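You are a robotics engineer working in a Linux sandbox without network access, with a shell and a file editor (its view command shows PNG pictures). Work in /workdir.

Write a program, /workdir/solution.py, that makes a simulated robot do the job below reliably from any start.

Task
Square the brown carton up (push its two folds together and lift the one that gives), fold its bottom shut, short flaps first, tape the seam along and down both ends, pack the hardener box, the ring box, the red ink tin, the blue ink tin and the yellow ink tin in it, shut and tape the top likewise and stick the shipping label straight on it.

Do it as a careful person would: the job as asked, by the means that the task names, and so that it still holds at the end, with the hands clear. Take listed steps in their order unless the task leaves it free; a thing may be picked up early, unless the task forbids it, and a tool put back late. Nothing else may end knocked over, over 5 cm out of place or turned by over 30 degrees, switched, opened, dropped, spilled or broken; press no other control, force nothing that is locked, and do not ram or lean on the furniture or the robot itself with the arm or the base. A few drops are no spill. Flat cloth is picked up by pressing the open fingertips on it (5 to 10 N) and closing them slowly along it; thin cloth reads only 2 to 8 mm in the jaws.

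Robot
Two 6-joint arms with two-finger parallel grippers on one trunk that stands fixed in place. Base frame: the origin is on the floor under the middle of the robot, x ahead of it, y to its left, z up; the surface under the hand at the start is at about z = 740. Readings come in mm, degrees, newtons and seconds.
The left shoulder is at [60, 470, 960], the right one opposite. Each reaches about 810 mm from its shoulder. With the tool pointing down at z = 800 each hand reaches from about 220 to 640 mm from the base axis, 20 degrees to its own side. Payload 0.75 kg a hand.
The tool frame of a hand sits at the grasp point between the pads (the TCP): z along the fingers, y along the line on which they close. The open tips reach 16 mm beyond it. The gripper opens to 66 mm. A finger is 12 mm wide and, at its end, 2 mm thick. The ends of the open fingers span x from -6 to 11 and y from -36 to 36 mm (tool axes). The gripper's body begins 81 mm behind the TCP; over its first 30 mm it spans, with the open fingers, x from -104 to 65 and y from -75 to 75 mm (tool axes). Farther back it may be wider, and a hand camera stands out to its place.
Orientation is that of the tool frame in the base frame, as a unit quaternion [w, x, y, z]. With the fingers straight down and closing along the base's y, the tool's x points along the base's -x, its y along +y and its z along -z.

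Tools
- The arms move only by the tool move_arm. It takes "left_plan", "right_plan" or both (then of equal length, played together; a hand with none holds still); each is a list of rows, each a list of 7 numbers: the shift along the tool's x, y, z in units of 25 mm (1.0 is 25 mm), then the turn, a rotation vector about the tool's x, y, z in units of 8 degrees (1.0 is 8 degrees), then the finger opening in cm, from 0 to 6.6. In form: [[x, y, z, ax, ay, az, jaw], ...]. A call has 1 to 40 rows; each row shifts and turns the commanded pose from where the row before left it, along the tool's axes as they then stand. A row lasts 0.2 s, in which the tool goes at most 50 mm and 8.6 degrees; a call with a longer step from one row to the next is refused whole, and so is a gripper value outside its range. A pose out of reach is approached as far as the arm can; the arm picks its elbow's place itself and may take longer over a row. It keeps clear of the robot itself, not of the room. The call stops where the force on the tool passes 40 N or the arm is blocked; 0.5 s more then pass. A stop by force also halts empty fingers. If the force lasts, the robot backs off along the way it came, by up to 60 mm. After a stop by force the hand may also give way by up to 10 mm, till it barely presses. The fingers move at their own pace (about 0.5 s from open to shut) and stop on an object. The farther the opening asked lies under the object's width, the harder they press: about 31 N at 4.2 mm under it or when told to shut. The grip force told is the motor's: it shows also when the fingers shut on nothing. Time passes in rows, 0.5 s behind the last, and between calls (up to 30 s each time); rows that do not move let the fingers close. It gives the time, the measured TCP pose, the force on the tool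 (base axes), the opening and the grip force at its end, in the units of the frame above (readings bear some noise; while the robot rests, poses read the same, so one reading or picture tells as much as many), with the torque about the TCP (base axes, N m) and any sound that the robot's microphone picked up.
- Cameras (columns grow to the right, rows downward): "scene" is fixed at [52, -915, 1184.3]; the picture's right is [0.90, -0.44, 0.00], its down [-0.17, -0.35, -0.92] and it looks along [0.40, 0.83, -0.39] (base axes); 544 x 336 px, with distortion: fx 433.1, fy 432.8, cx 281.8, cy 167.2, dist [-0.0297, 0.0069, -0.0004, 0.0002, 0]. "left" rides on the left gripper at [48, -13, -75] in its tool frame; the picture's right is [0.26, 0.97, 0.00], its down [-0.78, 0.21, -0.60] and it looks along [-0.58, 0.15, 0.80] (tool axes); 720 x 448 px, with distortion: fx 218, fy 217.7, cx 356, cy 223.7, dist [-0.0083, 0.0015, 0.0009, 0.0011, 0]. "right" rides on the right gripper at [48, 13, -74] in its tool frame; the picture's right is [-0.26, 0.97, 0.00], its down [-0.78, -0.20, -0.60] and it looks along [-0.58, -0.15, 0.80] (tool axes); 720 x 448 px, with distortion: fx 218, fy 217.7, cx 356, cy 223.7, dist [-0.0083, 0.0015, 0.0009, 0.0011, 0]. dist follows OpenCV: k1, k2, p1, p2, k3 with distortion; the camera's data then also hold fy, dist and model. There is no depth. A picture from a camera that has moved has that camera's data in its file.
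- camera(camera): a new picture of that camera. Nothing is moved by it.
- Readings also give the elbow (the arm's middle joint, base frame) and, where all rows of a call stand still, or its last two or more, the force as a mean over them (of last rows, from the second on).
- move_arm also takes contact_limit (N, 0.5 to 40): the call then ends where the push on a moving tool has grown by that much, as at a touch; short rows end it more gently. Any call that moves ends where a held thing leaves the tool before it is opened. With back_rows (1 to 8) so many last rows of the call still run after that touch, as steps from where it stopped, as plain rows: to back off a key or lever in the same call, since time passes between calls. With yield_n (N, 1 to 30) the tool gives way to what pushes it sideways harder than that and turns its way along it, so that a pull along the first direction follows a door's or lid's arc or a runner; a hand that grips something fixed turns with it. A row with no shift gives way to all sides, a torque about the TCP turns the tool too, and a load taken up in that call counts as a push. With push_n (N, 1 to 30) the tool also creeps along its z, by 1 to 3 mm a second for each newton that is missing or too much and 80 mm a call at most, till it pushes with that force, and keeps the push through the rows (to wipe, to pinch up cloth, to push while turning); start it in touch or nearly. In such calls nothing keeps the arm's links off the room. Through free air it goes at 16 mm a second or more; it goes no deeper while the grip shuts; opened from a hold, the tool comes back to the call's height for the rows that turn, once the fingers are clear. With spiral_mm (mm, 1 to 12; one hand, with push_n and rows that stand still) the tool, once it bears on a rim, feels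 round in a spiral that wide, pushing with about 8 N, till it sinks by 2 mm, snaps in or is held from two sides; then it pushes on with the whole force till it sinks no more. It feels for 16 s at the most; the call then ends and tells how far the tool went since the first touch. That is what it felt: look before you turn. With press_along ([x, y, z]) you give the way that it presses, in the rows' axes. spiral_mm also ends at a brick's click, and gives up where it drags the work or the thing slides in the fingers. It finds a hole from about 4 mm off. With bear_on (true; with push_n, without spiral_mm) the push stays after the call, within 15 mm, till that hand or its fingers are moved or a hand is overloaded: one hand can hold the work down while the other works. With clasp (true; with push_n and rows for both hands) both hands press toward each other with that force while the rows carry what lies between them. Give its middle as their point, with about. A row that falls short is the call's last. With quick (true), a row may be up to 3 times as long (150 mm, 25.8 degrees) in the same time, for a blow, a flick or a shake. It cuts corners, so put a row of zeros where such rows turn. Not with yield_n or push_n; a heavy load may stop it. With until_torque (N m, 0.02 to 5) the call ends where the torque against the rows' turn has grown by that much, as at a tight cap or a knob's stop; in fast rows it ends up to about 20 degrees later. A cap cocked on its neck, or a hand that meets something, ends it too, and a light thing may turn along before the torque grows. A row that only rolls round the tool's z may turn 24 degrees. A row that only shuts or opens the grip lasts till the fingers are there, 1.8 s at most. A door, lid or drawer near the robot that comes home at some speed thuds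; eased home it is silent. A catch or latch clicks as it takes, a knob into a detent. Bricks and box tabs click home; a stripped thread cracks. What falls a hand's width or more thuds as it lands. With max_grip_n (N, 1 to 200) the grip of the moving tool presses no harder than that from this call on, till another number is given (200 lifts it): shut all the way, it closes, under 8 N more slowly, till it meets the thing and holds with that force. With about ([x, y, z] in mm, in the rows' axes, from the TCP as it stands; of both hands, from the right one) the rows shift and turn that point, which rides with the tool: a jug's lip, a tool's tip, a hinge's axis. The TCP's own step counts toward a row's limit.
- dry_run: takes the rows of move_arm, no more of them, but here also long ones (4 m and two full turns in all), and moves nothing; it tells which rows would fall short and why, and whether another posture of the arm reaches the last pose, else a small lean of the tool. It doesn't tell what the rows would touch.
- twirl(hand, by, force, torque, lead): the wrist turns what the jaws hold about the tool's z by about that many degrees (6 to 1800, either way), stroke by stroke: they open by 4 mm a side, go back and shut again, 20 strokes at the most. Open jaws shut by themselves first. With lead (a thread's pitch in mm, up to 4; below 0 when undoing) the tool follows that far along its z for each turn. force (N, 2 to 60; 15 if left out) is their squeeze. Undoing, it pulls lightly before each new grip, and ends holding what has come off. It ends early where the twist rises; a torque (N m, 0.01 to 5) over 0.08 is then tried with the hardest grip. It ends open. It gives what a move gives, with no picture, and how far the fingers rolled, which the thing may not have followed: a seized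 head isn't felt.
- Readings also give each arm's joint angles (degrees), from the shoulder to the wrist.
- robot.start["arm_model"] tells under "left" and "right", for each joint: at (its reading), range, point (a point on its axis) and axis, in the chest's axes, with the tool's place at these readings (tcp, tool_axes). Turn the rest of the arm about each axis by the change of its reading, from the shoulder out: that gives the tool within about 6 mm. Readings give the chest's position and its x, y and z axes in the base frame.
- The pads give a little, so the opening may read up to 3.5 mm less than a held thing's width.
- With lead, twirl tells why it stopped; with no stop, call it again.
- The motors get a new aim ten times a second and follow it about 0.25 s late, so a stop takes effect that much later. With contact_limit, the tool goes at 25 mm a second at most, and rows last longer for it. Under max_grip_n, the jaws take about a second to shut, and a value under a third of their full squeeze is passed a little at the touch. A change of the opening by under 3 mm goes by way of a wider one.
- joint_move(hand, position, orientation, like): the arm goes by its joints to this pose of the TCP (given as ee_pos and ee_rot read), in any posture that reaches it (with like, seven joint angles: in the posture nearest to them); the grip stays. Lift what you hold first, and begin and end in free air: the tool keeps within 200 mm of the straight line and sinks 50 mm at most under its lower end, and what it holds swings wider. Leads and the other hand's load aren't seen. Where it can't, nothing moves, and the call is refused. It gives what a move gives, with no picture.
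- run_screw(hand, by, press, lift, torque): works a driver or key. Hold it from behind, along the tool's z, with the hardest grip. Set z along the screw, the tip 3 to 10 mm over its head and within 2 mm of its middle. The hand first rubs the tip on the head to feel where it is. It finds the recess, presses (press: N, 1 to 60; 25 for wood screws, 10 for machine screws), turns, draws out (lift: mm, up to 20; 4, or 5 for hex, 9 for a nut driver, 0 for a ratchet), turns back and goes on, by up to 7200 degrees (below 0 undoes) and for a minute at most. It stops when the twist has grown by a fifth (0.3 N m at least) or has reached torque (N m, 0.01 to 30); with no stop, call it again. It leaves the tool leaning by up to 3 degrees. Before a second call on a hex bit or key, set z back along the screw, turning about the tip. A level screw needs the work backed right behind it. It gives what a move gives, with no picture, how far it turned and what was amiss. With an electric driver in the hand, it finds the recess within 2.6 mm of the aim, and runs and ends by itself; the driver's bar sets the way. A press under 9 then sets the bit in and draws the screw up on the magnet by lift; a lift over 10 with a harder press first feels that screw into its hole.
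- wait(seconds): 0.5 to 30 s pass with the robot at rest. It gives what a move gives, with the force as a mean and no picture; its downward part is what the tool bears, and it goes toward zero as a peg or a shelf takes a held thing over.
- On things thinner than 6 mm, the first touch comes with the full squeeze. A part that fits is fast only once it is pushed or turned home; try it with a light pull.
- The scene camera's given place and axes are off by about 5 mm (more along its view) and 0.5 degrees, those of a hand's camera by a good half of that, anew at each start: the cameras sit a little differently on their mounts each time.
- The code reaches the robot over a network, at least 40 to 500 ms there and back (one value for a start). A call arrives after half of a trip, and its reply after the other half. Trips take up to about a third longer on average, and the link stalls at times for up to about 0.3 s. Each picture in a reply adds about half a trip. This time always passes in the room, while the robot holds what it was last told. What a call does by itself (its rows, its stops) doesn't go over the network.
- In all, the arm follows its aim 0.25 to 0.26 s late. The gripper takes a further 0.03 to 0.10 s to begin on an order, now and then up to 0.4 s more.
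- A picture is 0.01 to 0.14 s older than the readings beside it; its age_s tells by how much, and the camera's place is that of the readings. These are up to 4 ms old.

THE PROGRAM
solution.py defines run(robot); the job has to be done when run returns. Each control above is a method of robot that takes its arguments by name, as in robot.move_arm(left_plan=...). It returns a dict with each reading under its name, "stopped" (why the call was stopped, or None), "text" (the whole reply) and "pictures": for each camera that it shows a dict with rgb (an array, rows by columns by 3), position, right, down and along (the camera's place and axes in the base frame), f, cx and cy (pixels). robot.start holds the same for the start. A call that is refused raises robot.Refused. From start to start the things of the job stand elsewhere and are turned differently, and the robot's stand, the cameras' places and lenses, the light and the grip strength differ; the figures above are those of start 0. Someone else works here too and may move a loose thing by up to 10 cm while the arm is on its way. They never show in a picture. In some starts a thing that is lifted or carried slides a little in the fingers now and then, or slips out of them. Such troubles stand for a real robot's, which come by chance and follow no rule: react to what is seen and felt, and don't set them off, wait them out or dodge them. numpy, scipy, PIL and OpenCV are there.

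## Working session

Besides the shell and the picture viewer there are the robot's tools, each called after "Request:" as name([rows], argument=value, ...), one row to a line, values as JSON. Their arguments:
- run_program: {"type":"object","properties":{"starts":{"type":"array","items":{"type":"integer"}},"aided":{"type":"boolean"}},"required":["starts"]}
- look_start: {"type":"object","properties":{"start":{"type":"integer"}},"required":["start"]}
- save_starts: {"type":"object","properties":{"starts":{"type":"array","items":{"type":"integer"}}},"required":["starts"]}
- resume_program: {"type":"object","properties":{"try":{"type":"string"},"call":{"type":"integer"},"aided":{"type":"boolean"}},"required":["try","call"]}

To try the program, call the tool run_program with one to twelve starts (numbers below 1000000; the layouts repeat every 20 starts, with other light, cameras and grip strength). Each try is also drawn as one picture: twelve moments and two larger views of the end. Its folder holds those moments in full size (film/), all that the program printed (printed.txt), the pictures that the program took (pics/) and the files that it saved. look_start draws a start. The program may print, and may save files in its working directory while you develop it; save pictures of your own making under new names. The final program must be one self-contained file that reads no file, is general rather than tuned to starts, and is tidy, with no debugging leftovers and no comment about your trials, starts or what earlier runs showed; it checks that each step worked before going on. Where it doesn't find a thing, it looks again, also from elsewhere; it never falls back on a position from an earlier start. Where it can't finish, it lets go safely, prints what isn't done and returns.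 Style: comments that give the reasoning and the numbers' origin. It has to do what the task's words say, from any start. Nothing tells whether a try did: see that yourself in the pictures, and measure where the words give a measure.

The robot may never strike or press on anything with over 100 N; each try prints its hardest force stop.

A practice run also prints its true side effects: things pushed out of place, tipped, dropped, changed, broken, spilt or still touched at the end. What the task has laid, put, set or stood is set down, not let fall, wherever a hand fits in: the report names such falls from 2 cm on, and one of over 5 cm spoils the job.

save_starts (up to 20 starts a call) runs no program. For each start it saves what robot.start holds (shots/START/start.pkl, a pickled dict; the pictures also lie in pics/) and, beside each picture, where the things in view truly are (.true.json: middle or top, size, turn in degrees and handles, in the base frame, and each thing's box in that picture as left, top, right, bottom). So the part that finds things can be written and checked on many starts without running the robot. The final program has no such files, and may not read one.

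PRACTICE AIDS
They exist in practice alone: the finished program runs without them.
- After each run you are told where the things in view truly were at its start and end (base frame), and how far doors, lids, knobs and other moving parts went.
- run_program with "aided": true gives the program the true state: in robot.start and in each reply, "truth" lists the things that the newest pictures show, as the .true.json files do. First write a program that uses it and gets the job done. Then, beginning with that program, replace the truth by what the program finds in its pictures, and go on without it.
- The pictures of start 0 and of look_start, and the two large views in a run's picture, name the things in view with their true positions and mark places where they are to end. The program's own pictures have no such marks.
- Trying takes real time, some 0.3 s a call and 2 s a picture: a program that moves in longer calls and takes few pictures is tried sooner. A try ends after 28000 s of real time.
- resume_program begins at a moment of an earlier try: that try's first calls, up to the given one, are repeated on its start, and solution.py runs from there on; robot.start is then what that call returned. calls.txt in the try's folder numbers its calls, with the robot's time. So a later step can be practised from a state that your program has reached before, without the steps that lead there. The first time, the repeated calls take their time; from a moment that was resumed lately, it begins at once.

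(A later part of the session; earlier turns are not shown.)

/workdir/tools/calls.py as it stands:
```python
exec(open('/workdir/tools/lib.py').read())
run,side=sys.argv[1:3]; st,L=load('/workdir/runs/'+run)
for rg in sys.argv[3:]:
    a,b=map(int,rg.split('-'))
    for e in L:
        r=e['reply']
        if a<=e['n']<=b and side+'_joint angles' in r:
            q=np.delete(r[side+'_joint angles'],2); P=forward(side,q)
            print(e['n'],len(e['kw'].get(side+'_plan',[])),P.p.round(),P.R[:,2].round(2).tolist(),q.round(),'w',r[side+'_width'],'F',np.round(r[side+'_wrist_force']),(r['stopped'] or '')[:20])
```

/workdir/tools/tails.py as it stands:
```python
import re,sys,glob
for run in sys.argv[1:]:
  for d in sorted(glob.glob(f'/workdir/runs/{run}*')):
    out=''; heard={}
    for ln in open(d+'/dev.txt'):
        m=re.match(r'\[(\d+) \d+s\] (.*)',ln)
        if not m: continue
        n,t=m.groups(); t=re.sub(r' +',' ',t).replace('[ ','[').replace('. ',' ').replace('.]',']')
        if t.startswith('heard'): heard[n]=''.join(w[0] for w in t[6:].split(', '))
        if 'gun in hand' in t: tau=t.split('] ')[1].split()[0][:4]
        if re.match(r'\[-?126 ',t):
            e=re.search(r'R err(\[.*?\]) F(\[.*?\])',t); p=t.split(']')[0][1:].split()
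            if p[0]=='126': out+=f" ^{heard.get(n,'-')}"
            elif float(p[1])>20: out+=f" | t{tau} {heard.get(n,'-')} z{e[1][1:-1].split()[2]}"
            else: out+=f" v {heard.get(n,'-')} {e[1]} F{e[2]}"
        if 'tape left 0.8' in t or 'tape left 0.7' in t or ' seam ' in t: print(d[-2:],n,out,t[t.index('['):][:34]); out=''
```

View /workdir/tmp/m.png

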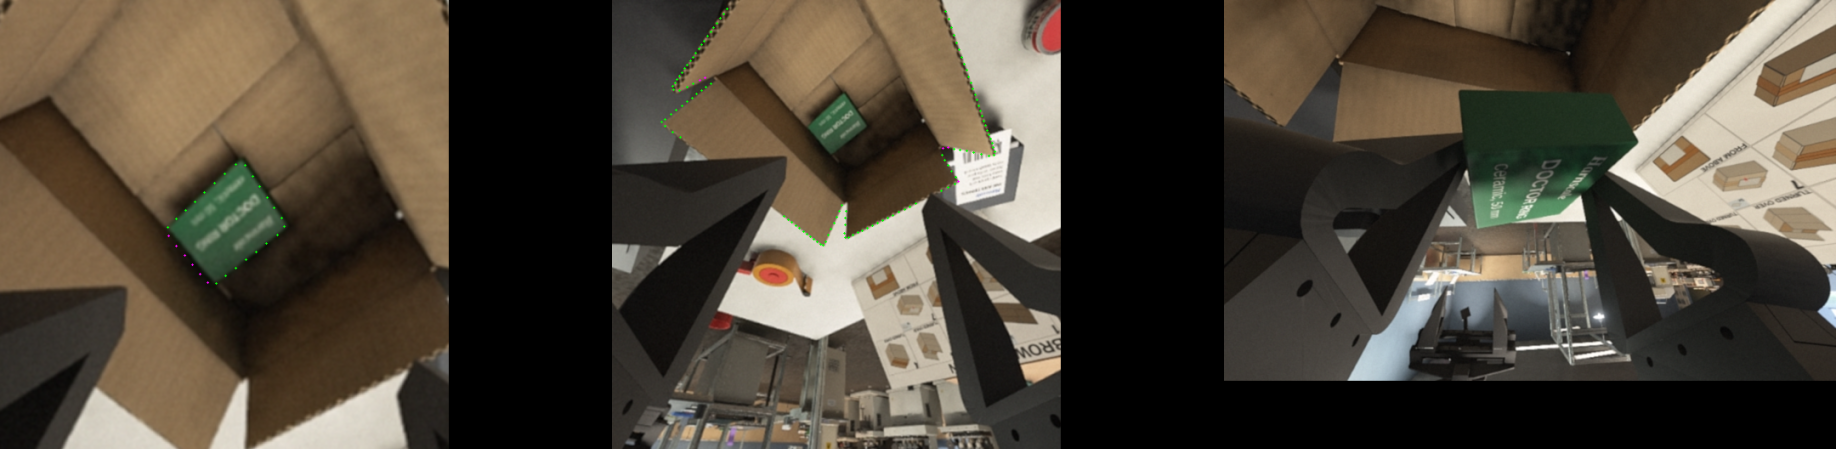

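```bash
cd /workdir && cat src/l_flaps.py; awk -F'[][ ]' '$2>=295 && $2<=335' runs/089_start60/dev.txt | grep -v "\. look\|\. work" | cut -c1-170 | head -30
```

```text
# ----------------------------------------------------------------------------------------------
# Folding the flaps of the end that is up
# ----------------------------------------------------------------------------------------------

PINCH_DEPTH = 32.0


def footing(bench, carton):
    """How far a standing carton is from all else; a corner may jut 50 mm over the table's edge."""
    feet = [carton.pose @ vec(x * HALF_LENGTH, y * HALF_WIDTH, 0) for x in (-1, 1) for y in (-1, 1)]
    return min(gap_of_blocks(carton.blocks, [STAND_BLOCK, *bench.blocks(bench.carton)]), min(map(bench.inset, feet)) + 50)


def astride(carton, k, lean, x, z):
    """The jaws across an end wall, their middle x outside its crease and their tips z above it.
    The hand leans along the wall, which lifts its camera over the long flaps."""
    azimuth = 90 * np.sign(lean)
    return carton.wall(k) @ touching(vec(x, 0, SHORT_HINGE + z) - 8 * heading(azimuth), attitude(abs(lean), azimuth, azimuth))


def pinch_plan(bench, stages):
    """The room to pinch both end walls and take the carton through stages, and for each hand
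    its lean and its joint angles at the start."""
    blocks, plan = bench.blocks(bench.carton), {}
    for side, k in END_OF.items():
        options = []
        for lean in (14, 22, 30, -14, -22, -30):
            poses = [astride(stages[0], k, lean, 62, 55), astride(stages[0], k, lean, -20, 20),
                     *(astride(stage, k, lean, -20, -PINCH_DEPTH) for stage in stages), astride(stages[-1], k, lean, -20, 35)]
            room, q = ease(bench.rig.arms[side], poses, blocks)
            options.append((min(room, 22) - abs(lean) / 8, lean, q))
        plan[side] = roomiest(options)
    return min(choice[0] for choice in plan.values()), {side: choice[1:] for side, choice in plan.items()}


def fold_short_flaps(bench, place):
    """A flap keeps only about 55 % of a bend. So each is folded in with the inner finger and then
    pinched against its wall, to 165 degrees, after which it rests shut. While they have hold of
    the walls, the hands slide the carton to a place. Gives whether both pinches were felt."""
    rig, carton = bench.rig, bench.carton.but(shear=bench.carton.shear / 2)
    stages = [carton.but(shear=0.0).at(*(carton.place + part * (place - carton.place))) for part in np.linspace(0, 1, 4)]
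    plan, = best([pinch_plan(bench, stages)], "fold the short flaps", -6)

    def go(spots, push=0.0, **options):
        rig.move(**{side: [Press(astride(stage, END_OF[side], lean, x, z), -push * Z) for stage, x, z in spots]
                    for side, (lean, _) in plan.items()}, **options)

    rig.left.jaw = rig.right.jaw = OPEN
    travel(rig, bench.blocks(), **{side: q - rig.arms[side].error(q) for side, (_, q) in plan.items()})
    if not bench.carton_stayed():
        return False
    go([(carton, 55, 55)])
    rig.settle(rig.left, rig.right)
    go([(carton, 35 - 55 * sin(a - 4), 55 * cos(a - 4)) for a in range(0, 91, 15)] + [(stages[0], -24, -PINCH_DEPTH)], step=9)
    tell("in")
    for opening in (45, 28, 14, 14):        # wall and flap form a wedge that would squeeze the hands up
        rig.left.jaw = rig.right.jaw = opening
        go([(stages[0], 3 - opening / 2, -PINCH_DEPTH)], 2.0, step=4, max_grip_n=15)
    tell("pinched")
    pinched = all(8 < arm.width < 28 for arm in rig.arms.values())
    go([(stage, -3, 2 - PINCH_DEPTH) for stage in stages[1:]], 2.0, step=8, turn=3)
    tell("carried")
    rig.left.jaw = rig.right.jaw = OPEN
    go([(stages[-1], -20, 4 - PINCH_DEPTH), (stages[-1], -20, 35)], step=7, max_grip_n=200)
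    bench.carton = stages[-1].but(upper=[90, 90, *carton.upper[2:]])
    bench.sight_standing((15, 15, 5, 5))
    return pinched


def on_long_flap(carton, k, angle, way, R):
    """The shut fingertips on a long flap, to bend it in (way 1) or out (-1), which takes 0.27 N m."""
    flap, radius = carton.flap(k, angle), 66 - abs(angle) / 9
    push = way * 270 / radius * (way * (angle - carton.upper[k]) > 5)
    return Press(touching(flap @ vec(4 * way, 0, radius), R), -push * flap.R[:, 0])


def long_flap_plan(bench, carton, angle):
    """The room to bend both long flaps to an angle, and for each hand its attitude and first joint angles."""
    blocks, plan, others, way = bench.blocks(bench.carton), {}, None, np.sign(angle)
    for side, k in FLANK_OF.items():
        arm, outward, options = bench.rig.arms[side], carton.wall(k).yaw, []
        for lean, swerve, spin in product((35, 50) if way > 0 else (12, 24), (0, -30, 30, -55, 55), (180, 135, 225, 0)):
            R = attitude(lean, outward + swerve, outward + swerve + spin)
            poses = [on_long_flap(carton, k, there, way, R) for there in (carton.upper[k] - 24 * way, angle / 2, angle)]
            room, q = ease(arm, poses, blocks, 0, others=others)
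            room = min(room, gap_to_blocks(arm_balls(side, q, 0), carton.blocks) + 8)
            options.append((min(room, 18) - abs(swerve) / 30 - abs(spin - 180) / 90, R, q, poses[-1 if way > 0 else 0]))
        *plan[side], inmost = roomiest(options)
        others = arm_balls(side, inverse(side, inmost, plan[side][2]), 0)
    return min(choice[0] for choice in plan.values()), {side: choice[1:] for side, choice in plan.items()}


def bend_long_flaps(bench, angle):
    """Both at once, so that the two pushes cancel. They spring back nearly halfway."""
    rig, carton, way = bench.rig, bench.carton, np.sign(angle)
    plan, = best([long_flap_plan(bench, carton, angle)], "bend the long flaps", -6)

    def goals(angles):
        return {side: [on_long_flap(carton, FLANK_OF[side], there, way, R) for there in angles(carton.upper[FLANK_OF[side]])]
                for side, (R, _) in plan.items()}

    for arm in rig.arms.values():
        rig.grip(arm, 0)
    travel(rig, bench.blocks(), **{side: q - rig.arms[side].error(q) for side, (_, q) in plan.items()})
    if not bench.carton_stayed():
        return
    rig.settle(rig.left, rig.right)
    rig.work(**goals(lambda now: np.linspace(now - 2 * way, angle, abs(angle) // 11 + 1)))
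    tell("bent")
    rig.move(step=10, **{side: [back.moved(0), off.moved(20 * Z)]
                         for side, (back, off) in goals(lambda now: (angle - 29 * way, angle - 64 * way)).items()})
    bench.carton = carton.but(upper=[*carton.upper[:2], *[0.66 * angle - 10 * way] * 2])
    bench.sight_standing((1, 1, 15, 15))
[295 574s] stopped: stopped in row 20 (right hand): the held thing left the tool; the commanded pose is now the measured one
[295 574s] heard thud
[295 574s] TROUBLE line  done tape_end put_gun_back travel follow <run_path>.Trouble: an arm was stopped on its way (stopped in row 20 (right hand): the held thing left t
[301 580s]  . gun options 0.06 0.09 0.19 0.43 0.07
[301 580s]  . find 0.43 P[ 308. -450.  839.]z[-0.19, 0.12, -0.97]y129
[303 588s]  . gun options 0.05 0.29 0.31 0.76 0.09
[303 588s]  . find 0.76 P[ 309. -415.  804.]z[-0.02, 0.06, -1.0]y123
[303 588s]  . pick the tape gun up 15.00 0 180 0 [-48.3  15.1 298.7] [ -18.   22.  100.    1.   58. -141.]
[306 604s]  . tape gun 0.79 [-1.6  0.2  0. ]
[312 619s] stopped: stopped in row 19 (right hand): the held thing left the tool; the commanded pose is now the measured one
[317 627s]  . carton 0.87 [371. -91. -29.   1.  90.  90.  93.  90.]
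[317 627s] seen: L err[-2.8  2.7  4.4] F[ 3. -4.  2.] w66 R err[-2.2 -1.4 -4.9] F[-0.  0. -2.] w0
[317 627s]  . tape left 0.57 [69. 70. 72. 73. 71. 69. 68. 67. 62. 57. 50. 38. 26.]
[317 627s]  . tape scene 0.35 [61. 61. 65. 64. 65. 66. 66. 64. 66. 65. 65. 65. 64.]
[319 635s]  . tape left 0.84 [51. 57. 53. 48. 53. 49. 53. 52. 54. 49.]
[320 635s] CHECKPOINT taped wall=737
[320 635s]  . tape the carton 13.33 [ 370. -105.  -28.]
[320 635s]  . turn the carton upright 9.39
[322 663s] TROUBLE line  done turn_upright turn_over travel route <run_path>.Trouble: an arm has no room where it should go
[328 672s]  . gun options 0.01 0.04 0.04 0.42 0.34
[328 672s]  . find 0.42 P[ 377. -749.  940.]z[-0.12, -0.5, -0.86]y-102
[330 681s]  . gun options 0.02 0.04 0.05 0.02 0.11
[330 681s]  . find 0.11 P[ 306. -641.  982.]z[0.91, -0.41, 0.01]y-115
[332 688s]  . gun options 0.02 0.04 0.01 0.05 0.05
[332 688s]  . find 0.05 P[ 456. -741.  921.]z[0.03, -0.39, -0.92]y-84
[334 695s]  . gun options 0.02 -0.01 0.16 0.01 0.02
[334 695s]  . find 0.16 P[ 453. -482. 1064.]z[-0.44, 0.89, -0.09]y-156
```

```bash
cd /workdir && python3 tools/calls.py 089_start60 right 307-316; awk -F'[][ ]' '$2>=336 && $2<=345 || $2>=550 && $2<=600 || $2>=644 && $2<=760' runs/089_start60/dev.txt | grep -v "\. look\|\. work\|options" | cut -c1-150 | head -60; ls runs/089_start60/c31[5-7]*
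```

```text
307 6 [ 476. -598.  816.] [0.06, 0.01, -1.0] [ -18.   27.  101.    2.   49. -144.] w 65.8 F [1. 0. 2.] 
308 2 [ 472. -599.  808.] [0.05, 0.01, -1.0] [ -18.   28.  102.    2.   48. -144.] w 65.8 F [-0.  1.  1.] 
309 2 [ 467. -598.  804.] [0.04, 0.02, -1.0] [ -18.   28.  103.    2.   48. -144.] w 65.8 F [2. 0. 1.] 
310 4 [ 469. -599.  771.] [0.05, 0.01, -1.0] [ -18.   32.  103.    2.   43. -144.] w 65.8 F [ 1. -1.  2.] 
311 1 [ 468. -599.  771.] [0.04, 0.01, -1.0] [ -18.   32.  103.    2.   43. -144.] w 21.8 F [ 1. -2.  2.] 
312 30 [ 445. -591.  944.] [0.06, 0.0, -1.0] [ -18.   10.  100.    2.   67. -143.] w 0.0 F [0. 1. 0.] stopped in row 19 (r
313 11 [ 418. -584. 1061.] [0.04, 0.02, -1.0] [ -19.    2.   87.    2.   89. -143.] w 0.0 F [-1.  0. -3.] 
314 0 [ 419. -584. 1063.] [0.04, 0.02, -1.0] [ -19.    2.   87.    2.   89. -143.] w 0.0 F [-0.  0. -2.] 
[336 702s]  . find 0.06 P[ 528. -728.  830.]z[-0.02, 0.05, -1.0]y-62
[336 702s]  . tape the carton 13.33 [ 370. -105.  -28.]
[336 702s]  . turn the carton upright 9.39
[550 1118s]  . carton 0.84 [ 368. -103.  -30.   -1.   93.   91.   45.   46.]
[550 1118s] seen: L err[ 0.3 -0.1  2.4] F[ 2. -2.  0.] w66 R err[-0.3  0.8  5.4] F[ 2. -0. -1.] w66
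[550 1118s] CHECKPOINT long2 wall=1277
[550 1118s]  . pick the tape gun up 14.00 10 180 0 [ 10.7  -2.8 268.3] [ -6.   6. 118. -12.  58. 102.]
[553 1131s]  . tape gun 0.10 [-5.5 -2.6  0. ]
[556 1136s]  . find 0.78 P[ 271. -487.  802.]z[-0.0, 0.06, -1.0]y117
[556 1136s]  . pick the tape gun up 15.00 0 180 0 [-33.9  20.7 298.9] [ -32.   19.  105.    1.   56. -150.]
[559 1147s]  . tape gun 0.70 [-1.  -3.4  0. ]
[565 1164s]  . lay the tape gun down 18.50 P[ 494. -454.  740.]z[0.0, 0.0, 1.0]y45 [ -7.  -5.  95.  -0.  91. 128.]
[575 1202s]  . find 0.84 P[ 495. -455.  740.]z[0.0, 0.0, 1.0]y45
[578 1209s]  . tape gun 0.70 [ 2.3 -2.8  0. ]
[587 1223s]  . gun in hand 0.92 [-206.8   32.9   19. ] 52.66 [134.9  31.2 157.5] [6.  7.5 4.1]
[592 1235s]  . carton still 0.83 [-0.3  0.4  0.1]
[644 1357s] stopped: stopped in row 9 (right hand): the held thing left the tool; the commanded pose is now the measured one
[644 1357s] heard thud
[644 1357s] TROUBLE line  done tape_end put_gun_back travel follow <run_path>.Trouble: an arm was stopped on its way (stopped in row 9 (right hand): t
[650 1366s]  . find 0.91 P[ 634. -557.  740.]z[0.0, 0.0, 1.0]y42
[653 1372s]  . tape gun 0.77 [ 2.2 -2.3  0. ]
[661 1385s]  . gun in hand 0.87 [-203.6   33.3   19.9] 51.14 [136.5  32.4 151.7] [-8.2 -8.7 -1.1]
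[664 1389s]  . gun in hand 0.93 [-203.4   33.3   19.9] 50.96 [136.9  32.9 150.9] [-8.2 -8.7 -1.1]
[666 1395s] gun down: L err[ 2.3 -0.3  7. ] F[ 2. -1.  0.] w66 R err[-1.8  3.2  1.2] F[-4.  2.  3.] w22
[667 1396s] gun eased: L err[ 2.3 -0.3  7.1] F[ 1. -1.  0.] w66 R err[ 0.   0.5 -0.6] F[ 2. -3. -7.] w22
[671 1399s]  . tape gun 0.74 [-2.4  4.7  0. ]
[676 1407s]  . carton 0.74 [ 367. -103.  -30.   -1.   90.   90.   85.   93.]
[676 1407s] seen: L err[-1.9  3.2  1.6] F[ 2. -4.  1.] w66 R err[-2.6  1.4 -3. ] F[ 0. -0. -2.] w66
[676 1407s]  . tape left 0.57 [167.  80.  85.  75. 106. 126. 128. 132.  70.  52.  49.  34.  16.]
[676 1407s]  . tape right 0.80 [ 46.  91.  94. 100.  95. 127. 126. 132. 115.  86.  79.  69.  33.]
[676 1407s]  . tape scene 0.43 [0. 1. 0. 2. 0. 1. 0. 1. 1. 0. 1. 0. 9.]
[678 1412s]  . tape left 0.84 [39. 41. 35. 34. 37. 42. 39. 39. 40. 40.]
[679 1412s]  . tape right 0.83 [ 2.  2.  2.  1.  3.  1.  1.  1.  2. 18.]
[682 1417s]  . tape gun 0.75 [-0.2  0.8  0. ]
[692 1432s]  . gun in hand 0.91 [-207.1   33.    18.4] 52.71 [135.4  32.2 157.3] [-8.2 -8.7 -1.1]
[697 1445s]  . carton still 0.77 [-0.3 -0.7  0.8]
[708 1457s]  . gun in hand 0.76 [-208.6   32.8   19.6] 52.96 [135.1  31.4 159.7] [-3.6 -4.8  2.7]
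[709 1461s] [132.  -2.  87.]: L err[ 0.4  0.1 -2.5] F[-2.  3. 20.] w65 R err[ -3.6  -1.3 -13. ] F[ 6.  3. -4.] w22
[712 1465s] heard rip, snap, rip, snap, rip
[712 1465s] [126.  -2.  87.]: L err[ 0.3  0.1 -2.5] F[-2.  4. 21.] w65 R err[ 1.2 -1.3  0.4] F[-1. -6. -5.] w23
[713 1469s] heard snap, rip, rip, rip
[713 1469s] [126.  39.  83.]: L err[ 0.1  0.1 -2.4] F[-2.  3. 21.] w65 R err[ 2.3 -3.3 -3.8] F[ 7. -3. -8.] w23
[714 1471s] [128.  39.  83.]: L err[ 0.3  0.1 -2.4] F[-2.  3. 19.] w65 R err[-1.3  1.4 -2.5] F[ 6.  4. -4.] w22
[715 1475s] [102.  74.  78.]: L err[ 0.3  0.1 -2.5] F[-2.  3. 20.] w65 R err[-2.4  2.2 -3.5] F[ 5.  4. -2.] w22
[718 1475s]  . gun in hand 0.87 [-211.4   33.5   19. ] 55.07 [131.2  30.6 166.7] [-2.2 -4.8  1.5]
[719 1478s] [102.  70.  78.]: L err[ 0.3  0.1 -2.5] F[-2.  2. 20.] w65 R err[-3.4  1.9 -0.3] F[-4. -4. -7.] w22
[722 1484s] heard rip, rip, rip
[722 1484s] [15. 64. 78.]: L err[ 0.4 -0.  -2.6] F[-2.  4. 19.] w65 R err[ 3.7 -5.4 -3. ] F[4. 3. 7.] w22
[723 1490s] heard rip
[726 1493s]  . gun in hand 0.84 [-209.9   34.9   19.7] 52.23 [138.5  32.6 158.6] [-2.2 -4.8  1.5]
[727 1500s] heard rip, rip, rip, rip
[727 1500s] [-108.   64.   66.]: L err[-0.6  0.2 -3.4] F[-4.  6. 21.] w65 R err[ 8.6 -3.8 -7.3] F[ 1. -4.  7.] w22
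[728 1506s] heard rip
[728 1506s] [-134.   66.   34.]: L err[-0.6  0.1 -3.3] F[-4.  7. 20.] w65 R err[  4.6  -4.9 -15.8] F[ 1. -7. -4.] w22
[730 1506s]  . gun in hand 0.64 [-210.9   33.1   18.9] 54.31 [132.7  32.7 164.4] [-2.1 -4.9  2.9]
[731 1506s]  . tape aside 1.00 47 1.00
[731 1506s]  . tape aside 0.45 47 1.00
[732 1510s] [-132.   32.   34.]: L err[-0.5  0.  -3.3] F[-5.  7. 20.] w65 R err[  3.9  -4.5 -12.1] F[ 0.  1. -3.] w22
[735 1514s] heard rip
[735 1514s] [-126.   32.   34.]: L err[-0.  -0.5 -3.3] F[-3.  4. 18.] w66 R err[ 0.9 -0.7 -7.1] F[-5.  3. -2.] w23
runs/089_start60/c315_left.png
runs/089_start60/c316_right.png
runs/089_start60/c317_scene.png
```

View /workdir/runs/089_start60/film.png

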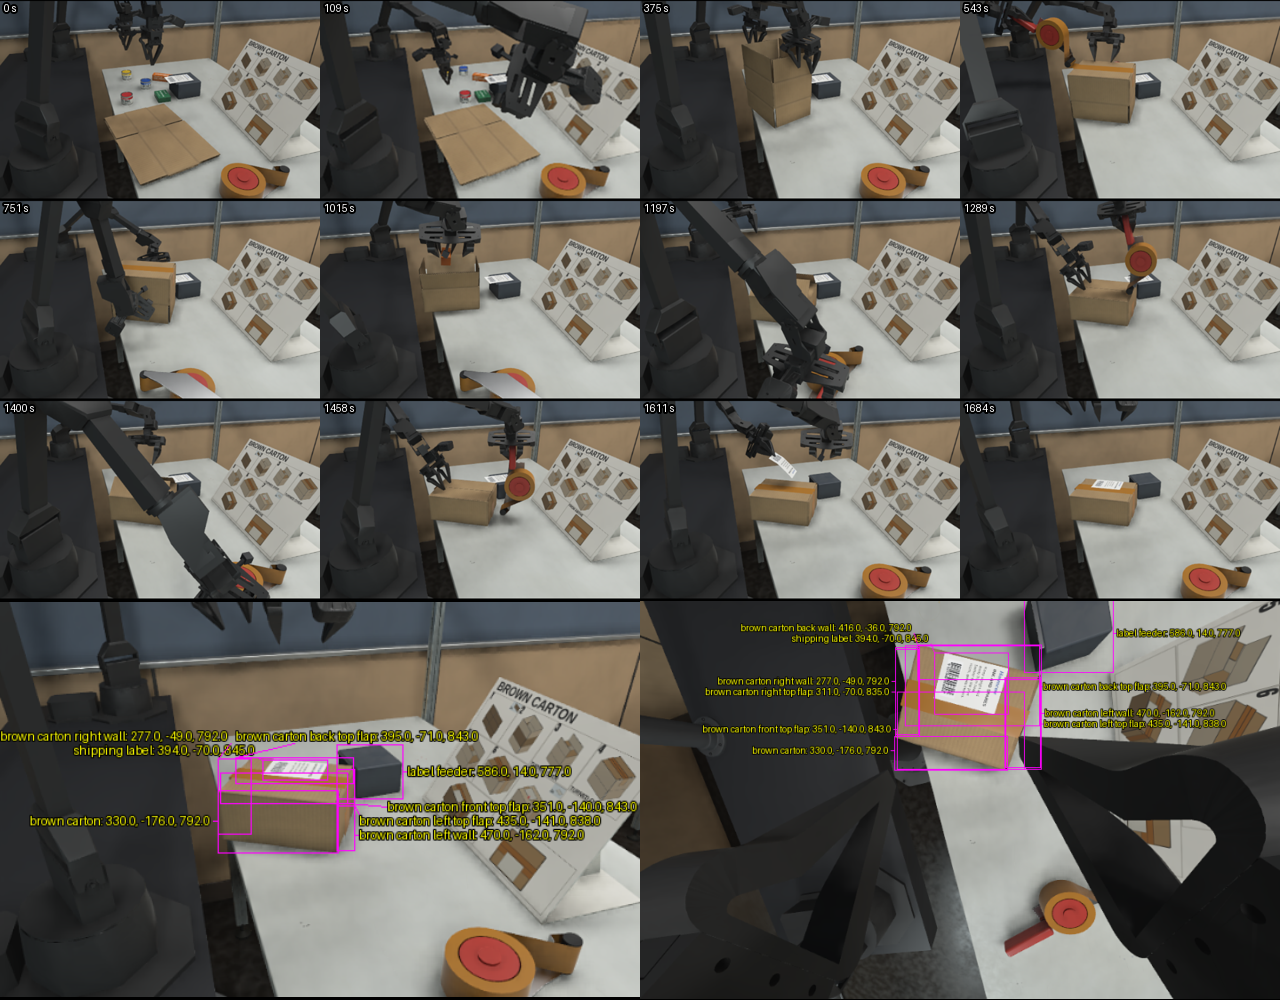

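```bash
cd /workdir && awk -F'[][ ]' '$2>=600 && $2<=620 || $2>=755 && $2<=761' runs/089_start60/dev.txt | grep -v "\. look\|\. work\|options" | sed 's/L err.*R err/R/' | cut -c1-150; python3 tools/tails.py 089 | cut -c1-140; grep -h "gun eased" runs/089*/dev.txt | sed 's/L err.*R err/R/' | tr '\n' ' '
```

```text
[603 1247s]  . gun in hand 0.66 [-207.4   33.    19.4] 53.62 [132.5  30.9 160.5] [2.4 6.5 0.1]
[604 1251s] [132.  -2.  87.]: R[-2.  -3.6 -5.6] F[ 7.  3. -4.] w22
[607 1255s] [126.  -2.  87.]: R[ 0.2 -2.5  1.1] F[-1. -5. -4.] w23
[608 1259s] [126.  39.  83.]: R[ 2.  -3.4 -3.4] F[ 7. -4. -8.] w23
[609 1261s] [128.  39.  83.]: R[-1.9 -2.2 -1.1] F[ 7.  3. -2.] w22
[610 1264s] [132. -10.  87.]: R[ 0.5 -0.8  0.1] F[-0.  1. -3.] w22
[611 1266s] heard rip
[611 1266s] [126. -10.  87.]: R[ 3.  -2.6  1.1] F[ 2. -4. -6.] w23
[612 1270s] [126.  37.  83.]: R[ 4.7 -5.5 -2.7] F[ 8. -5. -8.] w23
[613 1272s] [128.  37.  83.]: R[-1.2 -1.  -2.9] F[ 6.  3. -3.] w22
[614 1275s] [132. -15.  87.]: R[-1.3 -0.4  0.8] F[ 1.  1. -2.] w22
[615 1277s] heard rip
[615 1277s] [126. -15.  87.]: R[ 2.9 -1.5  1.7] F[ 4. -6. -5.] w24
[616 1282s] [126.  36.  83.]: R[ 3.6 -3.8 -4.2] F[10. -5. -7.] w24
[617 1284s] [128.  36.  83.]: R[-0.4 -0.9 -1.3] F[ 6.  4. -3.] w22
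[618 1288s] [102.  74.  78.]: R[-0.3 -0.1 -1. ] F[ 6.  4. -1.] w22
[757 1566s]  . carton 0.88 [ 369. -104.  -30.   -1.   90.   90.   88.   87.]
[757 1566s] seen: R[-2.6  1.9  0.4] F[-0. -0. -3.] w66
[757 1566s]  . tape left 0.57 [68. 69. 69. 71. 68. 67. 65. 59. 53. 47. 37. 29. 20.]
[757 1566s]  . tape right 0.81 [76. 78. 78. 77. 76. 74. 71. 71. 70. 68. 65. 65. 64.]
[757 1566s]  . tape scene 0.43 [70. 70. 71. 70. 70. 71. 70. 70. 69. 70. 70. 70. 70.]
[759 1575s]  . tape left 0.83 [42. 44. 39. 37. 40. 42. 44. 38. 42. 43.]
[760 1575s]  . tape right 0.69 [37. 42. 40. 40. 39. 40. 37. 36. 37. 35.]
[760 1575s] CHECKPOINT taped2 wall=1754
[760 1575s]  . take the label 12.50 P[-14.   8.   0.]z[0.94, -0.34, 0.0]y-110 15.33 [ 59.  43.  95.  69. -35.  56.]
55 258  ^- ^rrr | t44.7 - z-0.4 v rr [2.4 0.8 1.2] F[-4 1 -2] [41 43 40 40 39 39 40 37 41 42]
55 580  ^r ^rr | t56.0 r z-3.8 v rsr [-2 0.5 -0.8] F[-7 3 -1] [47 44 34 31 18 14 10 15 15 20]
56 332  ^r ^r | t47.6 r z-1.7 v r [-1.9 0.9 -1.1] F[-5 3 -2] [60 61 59 49 49 50 46 45 44 43]
56 655  ^rsr ^srrr | t43.6 r z1.7 v rrsr [2 -0.1 2.4] F[-5 3 -1] [23 25 12 15 16 16 18 15 18 18]
58 273  ^- ^rr | t54.9 r z-0.8 v rr [3.4 -0.9 2.2] F[-4 2 -1] [49 48 41 39 39 39 41 38 40 41]
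58 601  ^r ^rr | t55.9 r z-2.7 v rrsr [-0 -1.3 -1.8] F[-7 3 -2] [21 15 12 15 17 16 19 19 20 20]
59 263  ^r ^rr | t57.6 r z0.1 v r [1.2 0 1.2] F[-5 3 -2] [50 50 52 48 55 47 50 53 45 48]
60 319  ^r ^rr | t48.4 r z1.9 v rr [0.7 -0.2 2.3] F[-6 3 -1] [51 57 53 48 53 49 53 52 54 49]
60 678  ^- ^- ^r ^- ^r ^- | t53.1 r z0.1 v rrsr [-0.9 1.2 1.6] F[-6 4 -1] [39 41 35 34 37 42 39 39 40 40]
60 759  ^rsrsr ^srrr | t54.3 r z-7.1 v rsr [1.5 -2.3 -6.3] F[-6 4 -1] [42 44 39 37 40 42 44 38 42 43]
61 260  ^r ^rr | t54.9 r z0.3 v r [0.5 0.5 2.1] F[-5 2 -2] [68 52 46 53 49 64 48 53 61 57]
61 551  ^rsr ^srsrsrrr | t56.9 r z-4.3 v rsr [-0 0.9 -0.3] F[-7 4 -1] [56 56 57 55 45 53 56 61 45 57]
62 273  ^- ^rr | t50.8 r z-1 v r [1.5 -0 -0.5] F[-4 2 -2] [46 36 38 37 35 40 34 41 41 39]
62 554  ^rsr ^srrr | t52.5 r z0.5 v rsr [3.1 -0.4 1.4] F[-4 2 -2] [39 39 34 24 17 14 14 17 16 17]
71 279  ^r ^rr | t49.4 r z0.7 v r [1.2 -0.1 1.8] F[-5 3 -2] [51 46 44 47 42 51 49 57 39 45]
71 582  ^r ^rr | t48.9 r z-0.4 v rsr [0.2 -0.9 -0.1] F[-7 3 -0] [45 42 45 40 39 38 38 37 34 37]
73 333  ^- ^rr | t49.5 r z1.7 v r [5.4 0.3 1.6] F[-4 2 -2] [42 33 37 37 52 43 44 41 22 31]
73 624  ^r ^srr | t44.6 r z-0.9 v rsr [4.1 0.3 4.7] F[-5 -0 3] [49 35 43 37 41 31 24 26 13 15]
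74 240  ^r ^rr | t43.4 r z1.2 v rr [1.5 -0.1 2.5] F[-6 3 -2] [54 46 46 43 40 35 42 42 43 42]
74 536  ^r ^rr | t45.6 r z0.7 v rrsr [3.7 -0.2 1.5] F[-5 2 -2] [52 46 39 44 45 40 42 39 39 42]
[247 462s] gun eased: R[ 2.5  1.8 -0.2] F[-0. -1. -2.] w22 [569 1031s] gun eased: R[-0.6 -1.   4. ] F[ 3. -2. -5.] w22 [321 678s] gun eased: R[-0.1  0.7  1.6] F[ 0.  2. -7.] w22 [644 1340s] gun eased: R[ 5.5  3.3 -0.3] F[-2.  1. -1.] w22 [262 446s] gun eased: R[ 0.   0.  -0.9] F[ 0.  2. -2.] w22 [502 827s] gun eased: R[ 0.7 -0.9 -1.1] F[-2.  1. -0.] w20 [590 989s] gun eased: R[ 1.3 -0.7 -1.3] F[-3.  3.  1.] w22 [252 448s] gun eased: R[ 2.1  2.  -0.8] F[-3. -1.  4.] w22 [667 1396s] gun eased: R[ 0.   0.5 -0.6] F[ 2. -3. -7.] w22 [748 1554s] gun eased: R[ 0.1 -0.4 -1. ] F[-3.  2. -1.] w22 [249 426s] gun eased: R[ 1.7  0.3 -0.7] F[-3. -1. -1.] w22 [540 919s] gun eased: R[ 4.2  8.  -2.4] F[-3. -0.  0.] w22 [262 527s] gun eased: R[ 1.9  1.4 -0.7] F[-2.  0. -5.] w22 [543 1083s] gun eased: R[ 1.9  3.1 -0. ] F[-2.  0. -6.] w22 [268 462s] gun eased: R[ 3.7  3.9 -0.1] F[-2.  1. -3.] w22 [571 977s] gun eased: R[ 2.2  2.1 -0.5] F[-4.  0.  0.] w22 [311 608s] gun eased: R[-0.7  0.2 -1.1] F[ 4. -2. -5.] w22 [376 714s] gun eased: R[ 0.4  0.  -0.9] F[ 1.  0. -2.] w22 [436 815s] gun eased: R[-4.6  1.1 -1. ] F[ 3. -1. -7.] w22 [322 648s] gun eased: R[ 1.6 -0.5 -0.4] F[ 0. -1. -4.] w22 [613 1243s] gun eased: R[ 3.2 -1.8  0.4] F[-1. -0. -4.] w22 [229 405s] gun eased: R[ 1.6  1.  -0.6] F[ 0. -2. -6.] w22 [525 891s] gun eased: R[ 3.5  1.8 -0.9] F[-4. -1.  5.] w22 
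```

```bash
cd /workdir && cat src/k_turn.py; sed -n 84,100p src/h_survey.py
```

```text
# ----------------------------------------------------------------------------------------------
# Turning the carton: it is too wide for the jaws, so both hands clasp it by opposite walls.
# ----------------------------------------------------------------------------------------------

CLASP = 8.0     # N; the empty carton weighs about 1
LIFT = 22.0     # the arms hang up to 10 mm low when stretched
# Of four fingertips only two might bear, and the carton would swing about them. Three all bear.
CLASP_JAWS = {"left": 0.0, "right": OPEN}


def on_wall(carton, k, roll, lean):
    """The fingertips on the middle of a wall. They hold up to a lean of 35 degrees."""
    corner = HEEL if lean > 0 else TOE
    tool = touching((PAD - corner)[0] * Z, axes(-X * cos(lean) - Z * sin(lean), -Z), corner)
    return carton.wall(k) @ Pose(R=rot_x(roll)) @ tool


def tilt_of(carton, axis):
    """Its place, and by how much it is turned from upright about one of its own level axes."""
    yaw = wrap(atan2(*(carton.pose.R @ axis)[1::-1]) - atan2(*axis[1::-1]))
    return vec(*carton.pose.p[:2], yaw), rotvec(rot_z(-yaw) @ carton.pose.R) @ axis


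def turning(carton, start, tilt, axis, place):
    """The carton at even stages of a turn about one of its axes that ends upright at a place.
    On the way it swerves from the robot's stand."""
    stages = []
    for part in np.linspace(0, 1, max(round(abs(tilt) / 15), 4) + 1):
        stage = carton.at(*(start + part * (place - start)), rot(axis, (1 - part) * tilt), LIFT)
        while 0 < part < 1 and gap_of_blocks(stage.blocks, [STAND_BLOCK]) < 20:
            stage.pose = stage.pose.moved(4 * X)
        stages.append(stage)
    return stages


def clasp_options(bench, arm, k, stages, rolls, leans):
    """Room, roll, first and last lean, and joint angles for one hand to take a wall through stages."""
    blocks, options = bench.blocks(bench.carton), []
    stages = stages[::len(stages) // 6 + 1]
    for roll, (first, last) in product(rolls, leans):
        poses = [on_wall(stage, k, roll, lean) for stage, lean in zip(stages, np.linspace(first, last, len(stages)))]
        before, after = (poses[i].moved(25 * stages[i].wall(k).R[:, 0] - LIFT * Z) for i in (0, -1))
        room, q = ease(arm, [before, *poses, after], blocks, CLASP_JAWS[arm.side])
        options.append((min(room, 20) - abs(roll) / 30 - (abs(first) + abs(last)) / 20, roll, first, last, q))
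    return options


def turn_plan(bench, stages, walls, rolls, leans):
    """The room for a turn, the stages, and each hand's wall and way to clasp it."""
    gap = gap_of_blocks([part for stage in [*stages[1:], stages[-1].at(*stages[-1].place)] for part in stage.blocks],
                        [STAND_BLOCK, *bench.blocks(bench.carton)])
    if gap < 0:
        return gap - 50, stages, None
    clasps = {side: (k, *roomiest(clasp_options(bench, bench.rig.arms[side], k, stages, rolls, leans)))
              for side, k in walls.items()}
    return min(gap, *(clasp[1] for clasp in clasps.values())), stages, clasps


def sight_turned(bench, axis):
    """If the carton has slipped in the clasp, it lies tipped about the same axis."""
    carton = bench.carton

    def tipped(numbers):
        return carton.but(shear=numbers[4]).at(*numbers[:3], rot(axis, numbers[3]))

    try:
        bench.sight_standing()
    except Trouble:
        tilts = (90, 60) if axis is X else (90, -90, 180)
        bench.sight_carton(tipped, [[*carton.place, tilt, 0] for tilt in tilts], [30, 30, 8, 6, 5])


def turn_over(bench, axis, stages, clasps):
    """Gives whether the carton then stands upright."""
    rig, ways, outward, start = bench.rig, {}, {}, {}
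    for side, (k, _, roll, first, last, q) in clasps.items():
        way = [Press(on_wall(stage, k, roll, lean), -CLASP * stage.wall(k).R[:, 0])
               for stage, lean in zip(stages, np.linspace(first, last, len(stages)))]
        ways[side] = [Press(way[0].moved(-LIFT * Z), way[0].force), *way, Press(way[-1].moved(-LIFT * Z), way[-1].force)]
        outward[side] = stages[-1].wall(k).R[:, 0]
        start[side] = q - rig.arms[side].error(q)
        rig.grip(rig.arms[side], CLASP_JAWS[side])
    travel(rig, bench.blocks(), **start)
    if not bench.carton_stayed():
        return False
    rig.move(step=10, **{side: way[0].moved(-1.5 * way[0].force) for side, way in ways.items()})
    rig.settle(rig.left, rig.right)
    rig.move(step=5, **{side: [way[0].moved(0), way[0]] for side, way in ways.items()})
    tell("clasp")
    rig.move(step=15, turn=4, **{side: way[1:-1] for side, way in ways.items()})
    tell("over")
    rig.move(step=4, **{side: [way[-1], way[-1].moved(0), way[-1].moved(25 * outward[side])] for side, way in ways.items()})
    bench.carton = stages[-1].at(*stages[-1].place)
    note("place", (bench.carton.place,))
    sight_turned(bench, axis)
    return abs(tilt_of(bench.carton, axis)[1]) < 1


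def move_carton(bench, place):
    """Carry the standing carton to a place."""
    for _ in range(3):
        stages = turning(bench.carton, bench.carton.place, 0, Y, place)
        plans = [turn_plan(bench, stages, walls, range(-60, 61, 15), [(20, 20), (33, 33)]) for walls in (FLANK_OF, END_OF)]
        if turn_over(bench, Y, *best(plans, "move the carton", -3)):
            return


def stand_on_end(bench):
    """Roll the squared carton on to its top flaps, so that its bottom is up."""
    carton, options = bench.carton.but(shear=0.0), []
    next_place = taping_place(bench, carton)
    for place in product((320, 350, 380, 405), (-95, -75, -50), (-72, -62)):
        standing = carton.at(*place)
        room = min(footing(bench, standing), pinch_plan(bench, [standing, carton.at(*next_place)])[0])
        options.append((room - np.linalg.norm(place - vec(350, -70, -66)) / 15, place))
    for _ in range(4):
        plans = []
        for room, place in sorted(options, reverse=True)[:8]:
            plan = turn_plan(bench, turning(carton, *tilt_of(bench.carton, X), X, place), END_OF,
                             range(-75, 76, 15), [(lean, lean) for lean in (18, 25, 31)])
            plans.append((min(room, plan[0]) + room / 10, *plan[1:]))
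        if turn_over(bench, X, *best(plans, "stand the carton on end", -3)):
            return
    raise Trouble("the carton could not be stood on end")
WALL = 155.0                # a partition runs along the table's left edge, this far from it
SIGHT = rot_y(-8) @ Z       # the middle of the part of a hand's picture that the fingers leave free


class Bench:
    """What is where on the table."""

    def __init__(self, rig):
        self.rig = rig
        self.hardener = small_box("hardener box", "orange", 120, 36, 32)
        self.ring_box = small_box("ring box", "green", 75, 56, 24)
        self.tins = [ink_tin(paint) for paint in ("red", "blue", "yellow")]
        self.items = [self.ring_box, *self.tins, self.hardener]
        self.carton, self.gun, self.feeder, self.leaflet = flat_carton(), TapeGun(), label_feeder(), leaflet()
        self.table = None
        self.false_alarm = False            # the last look took the carton for moved, and a better one did not
        self.gun_home = None                # where the gun lay
```

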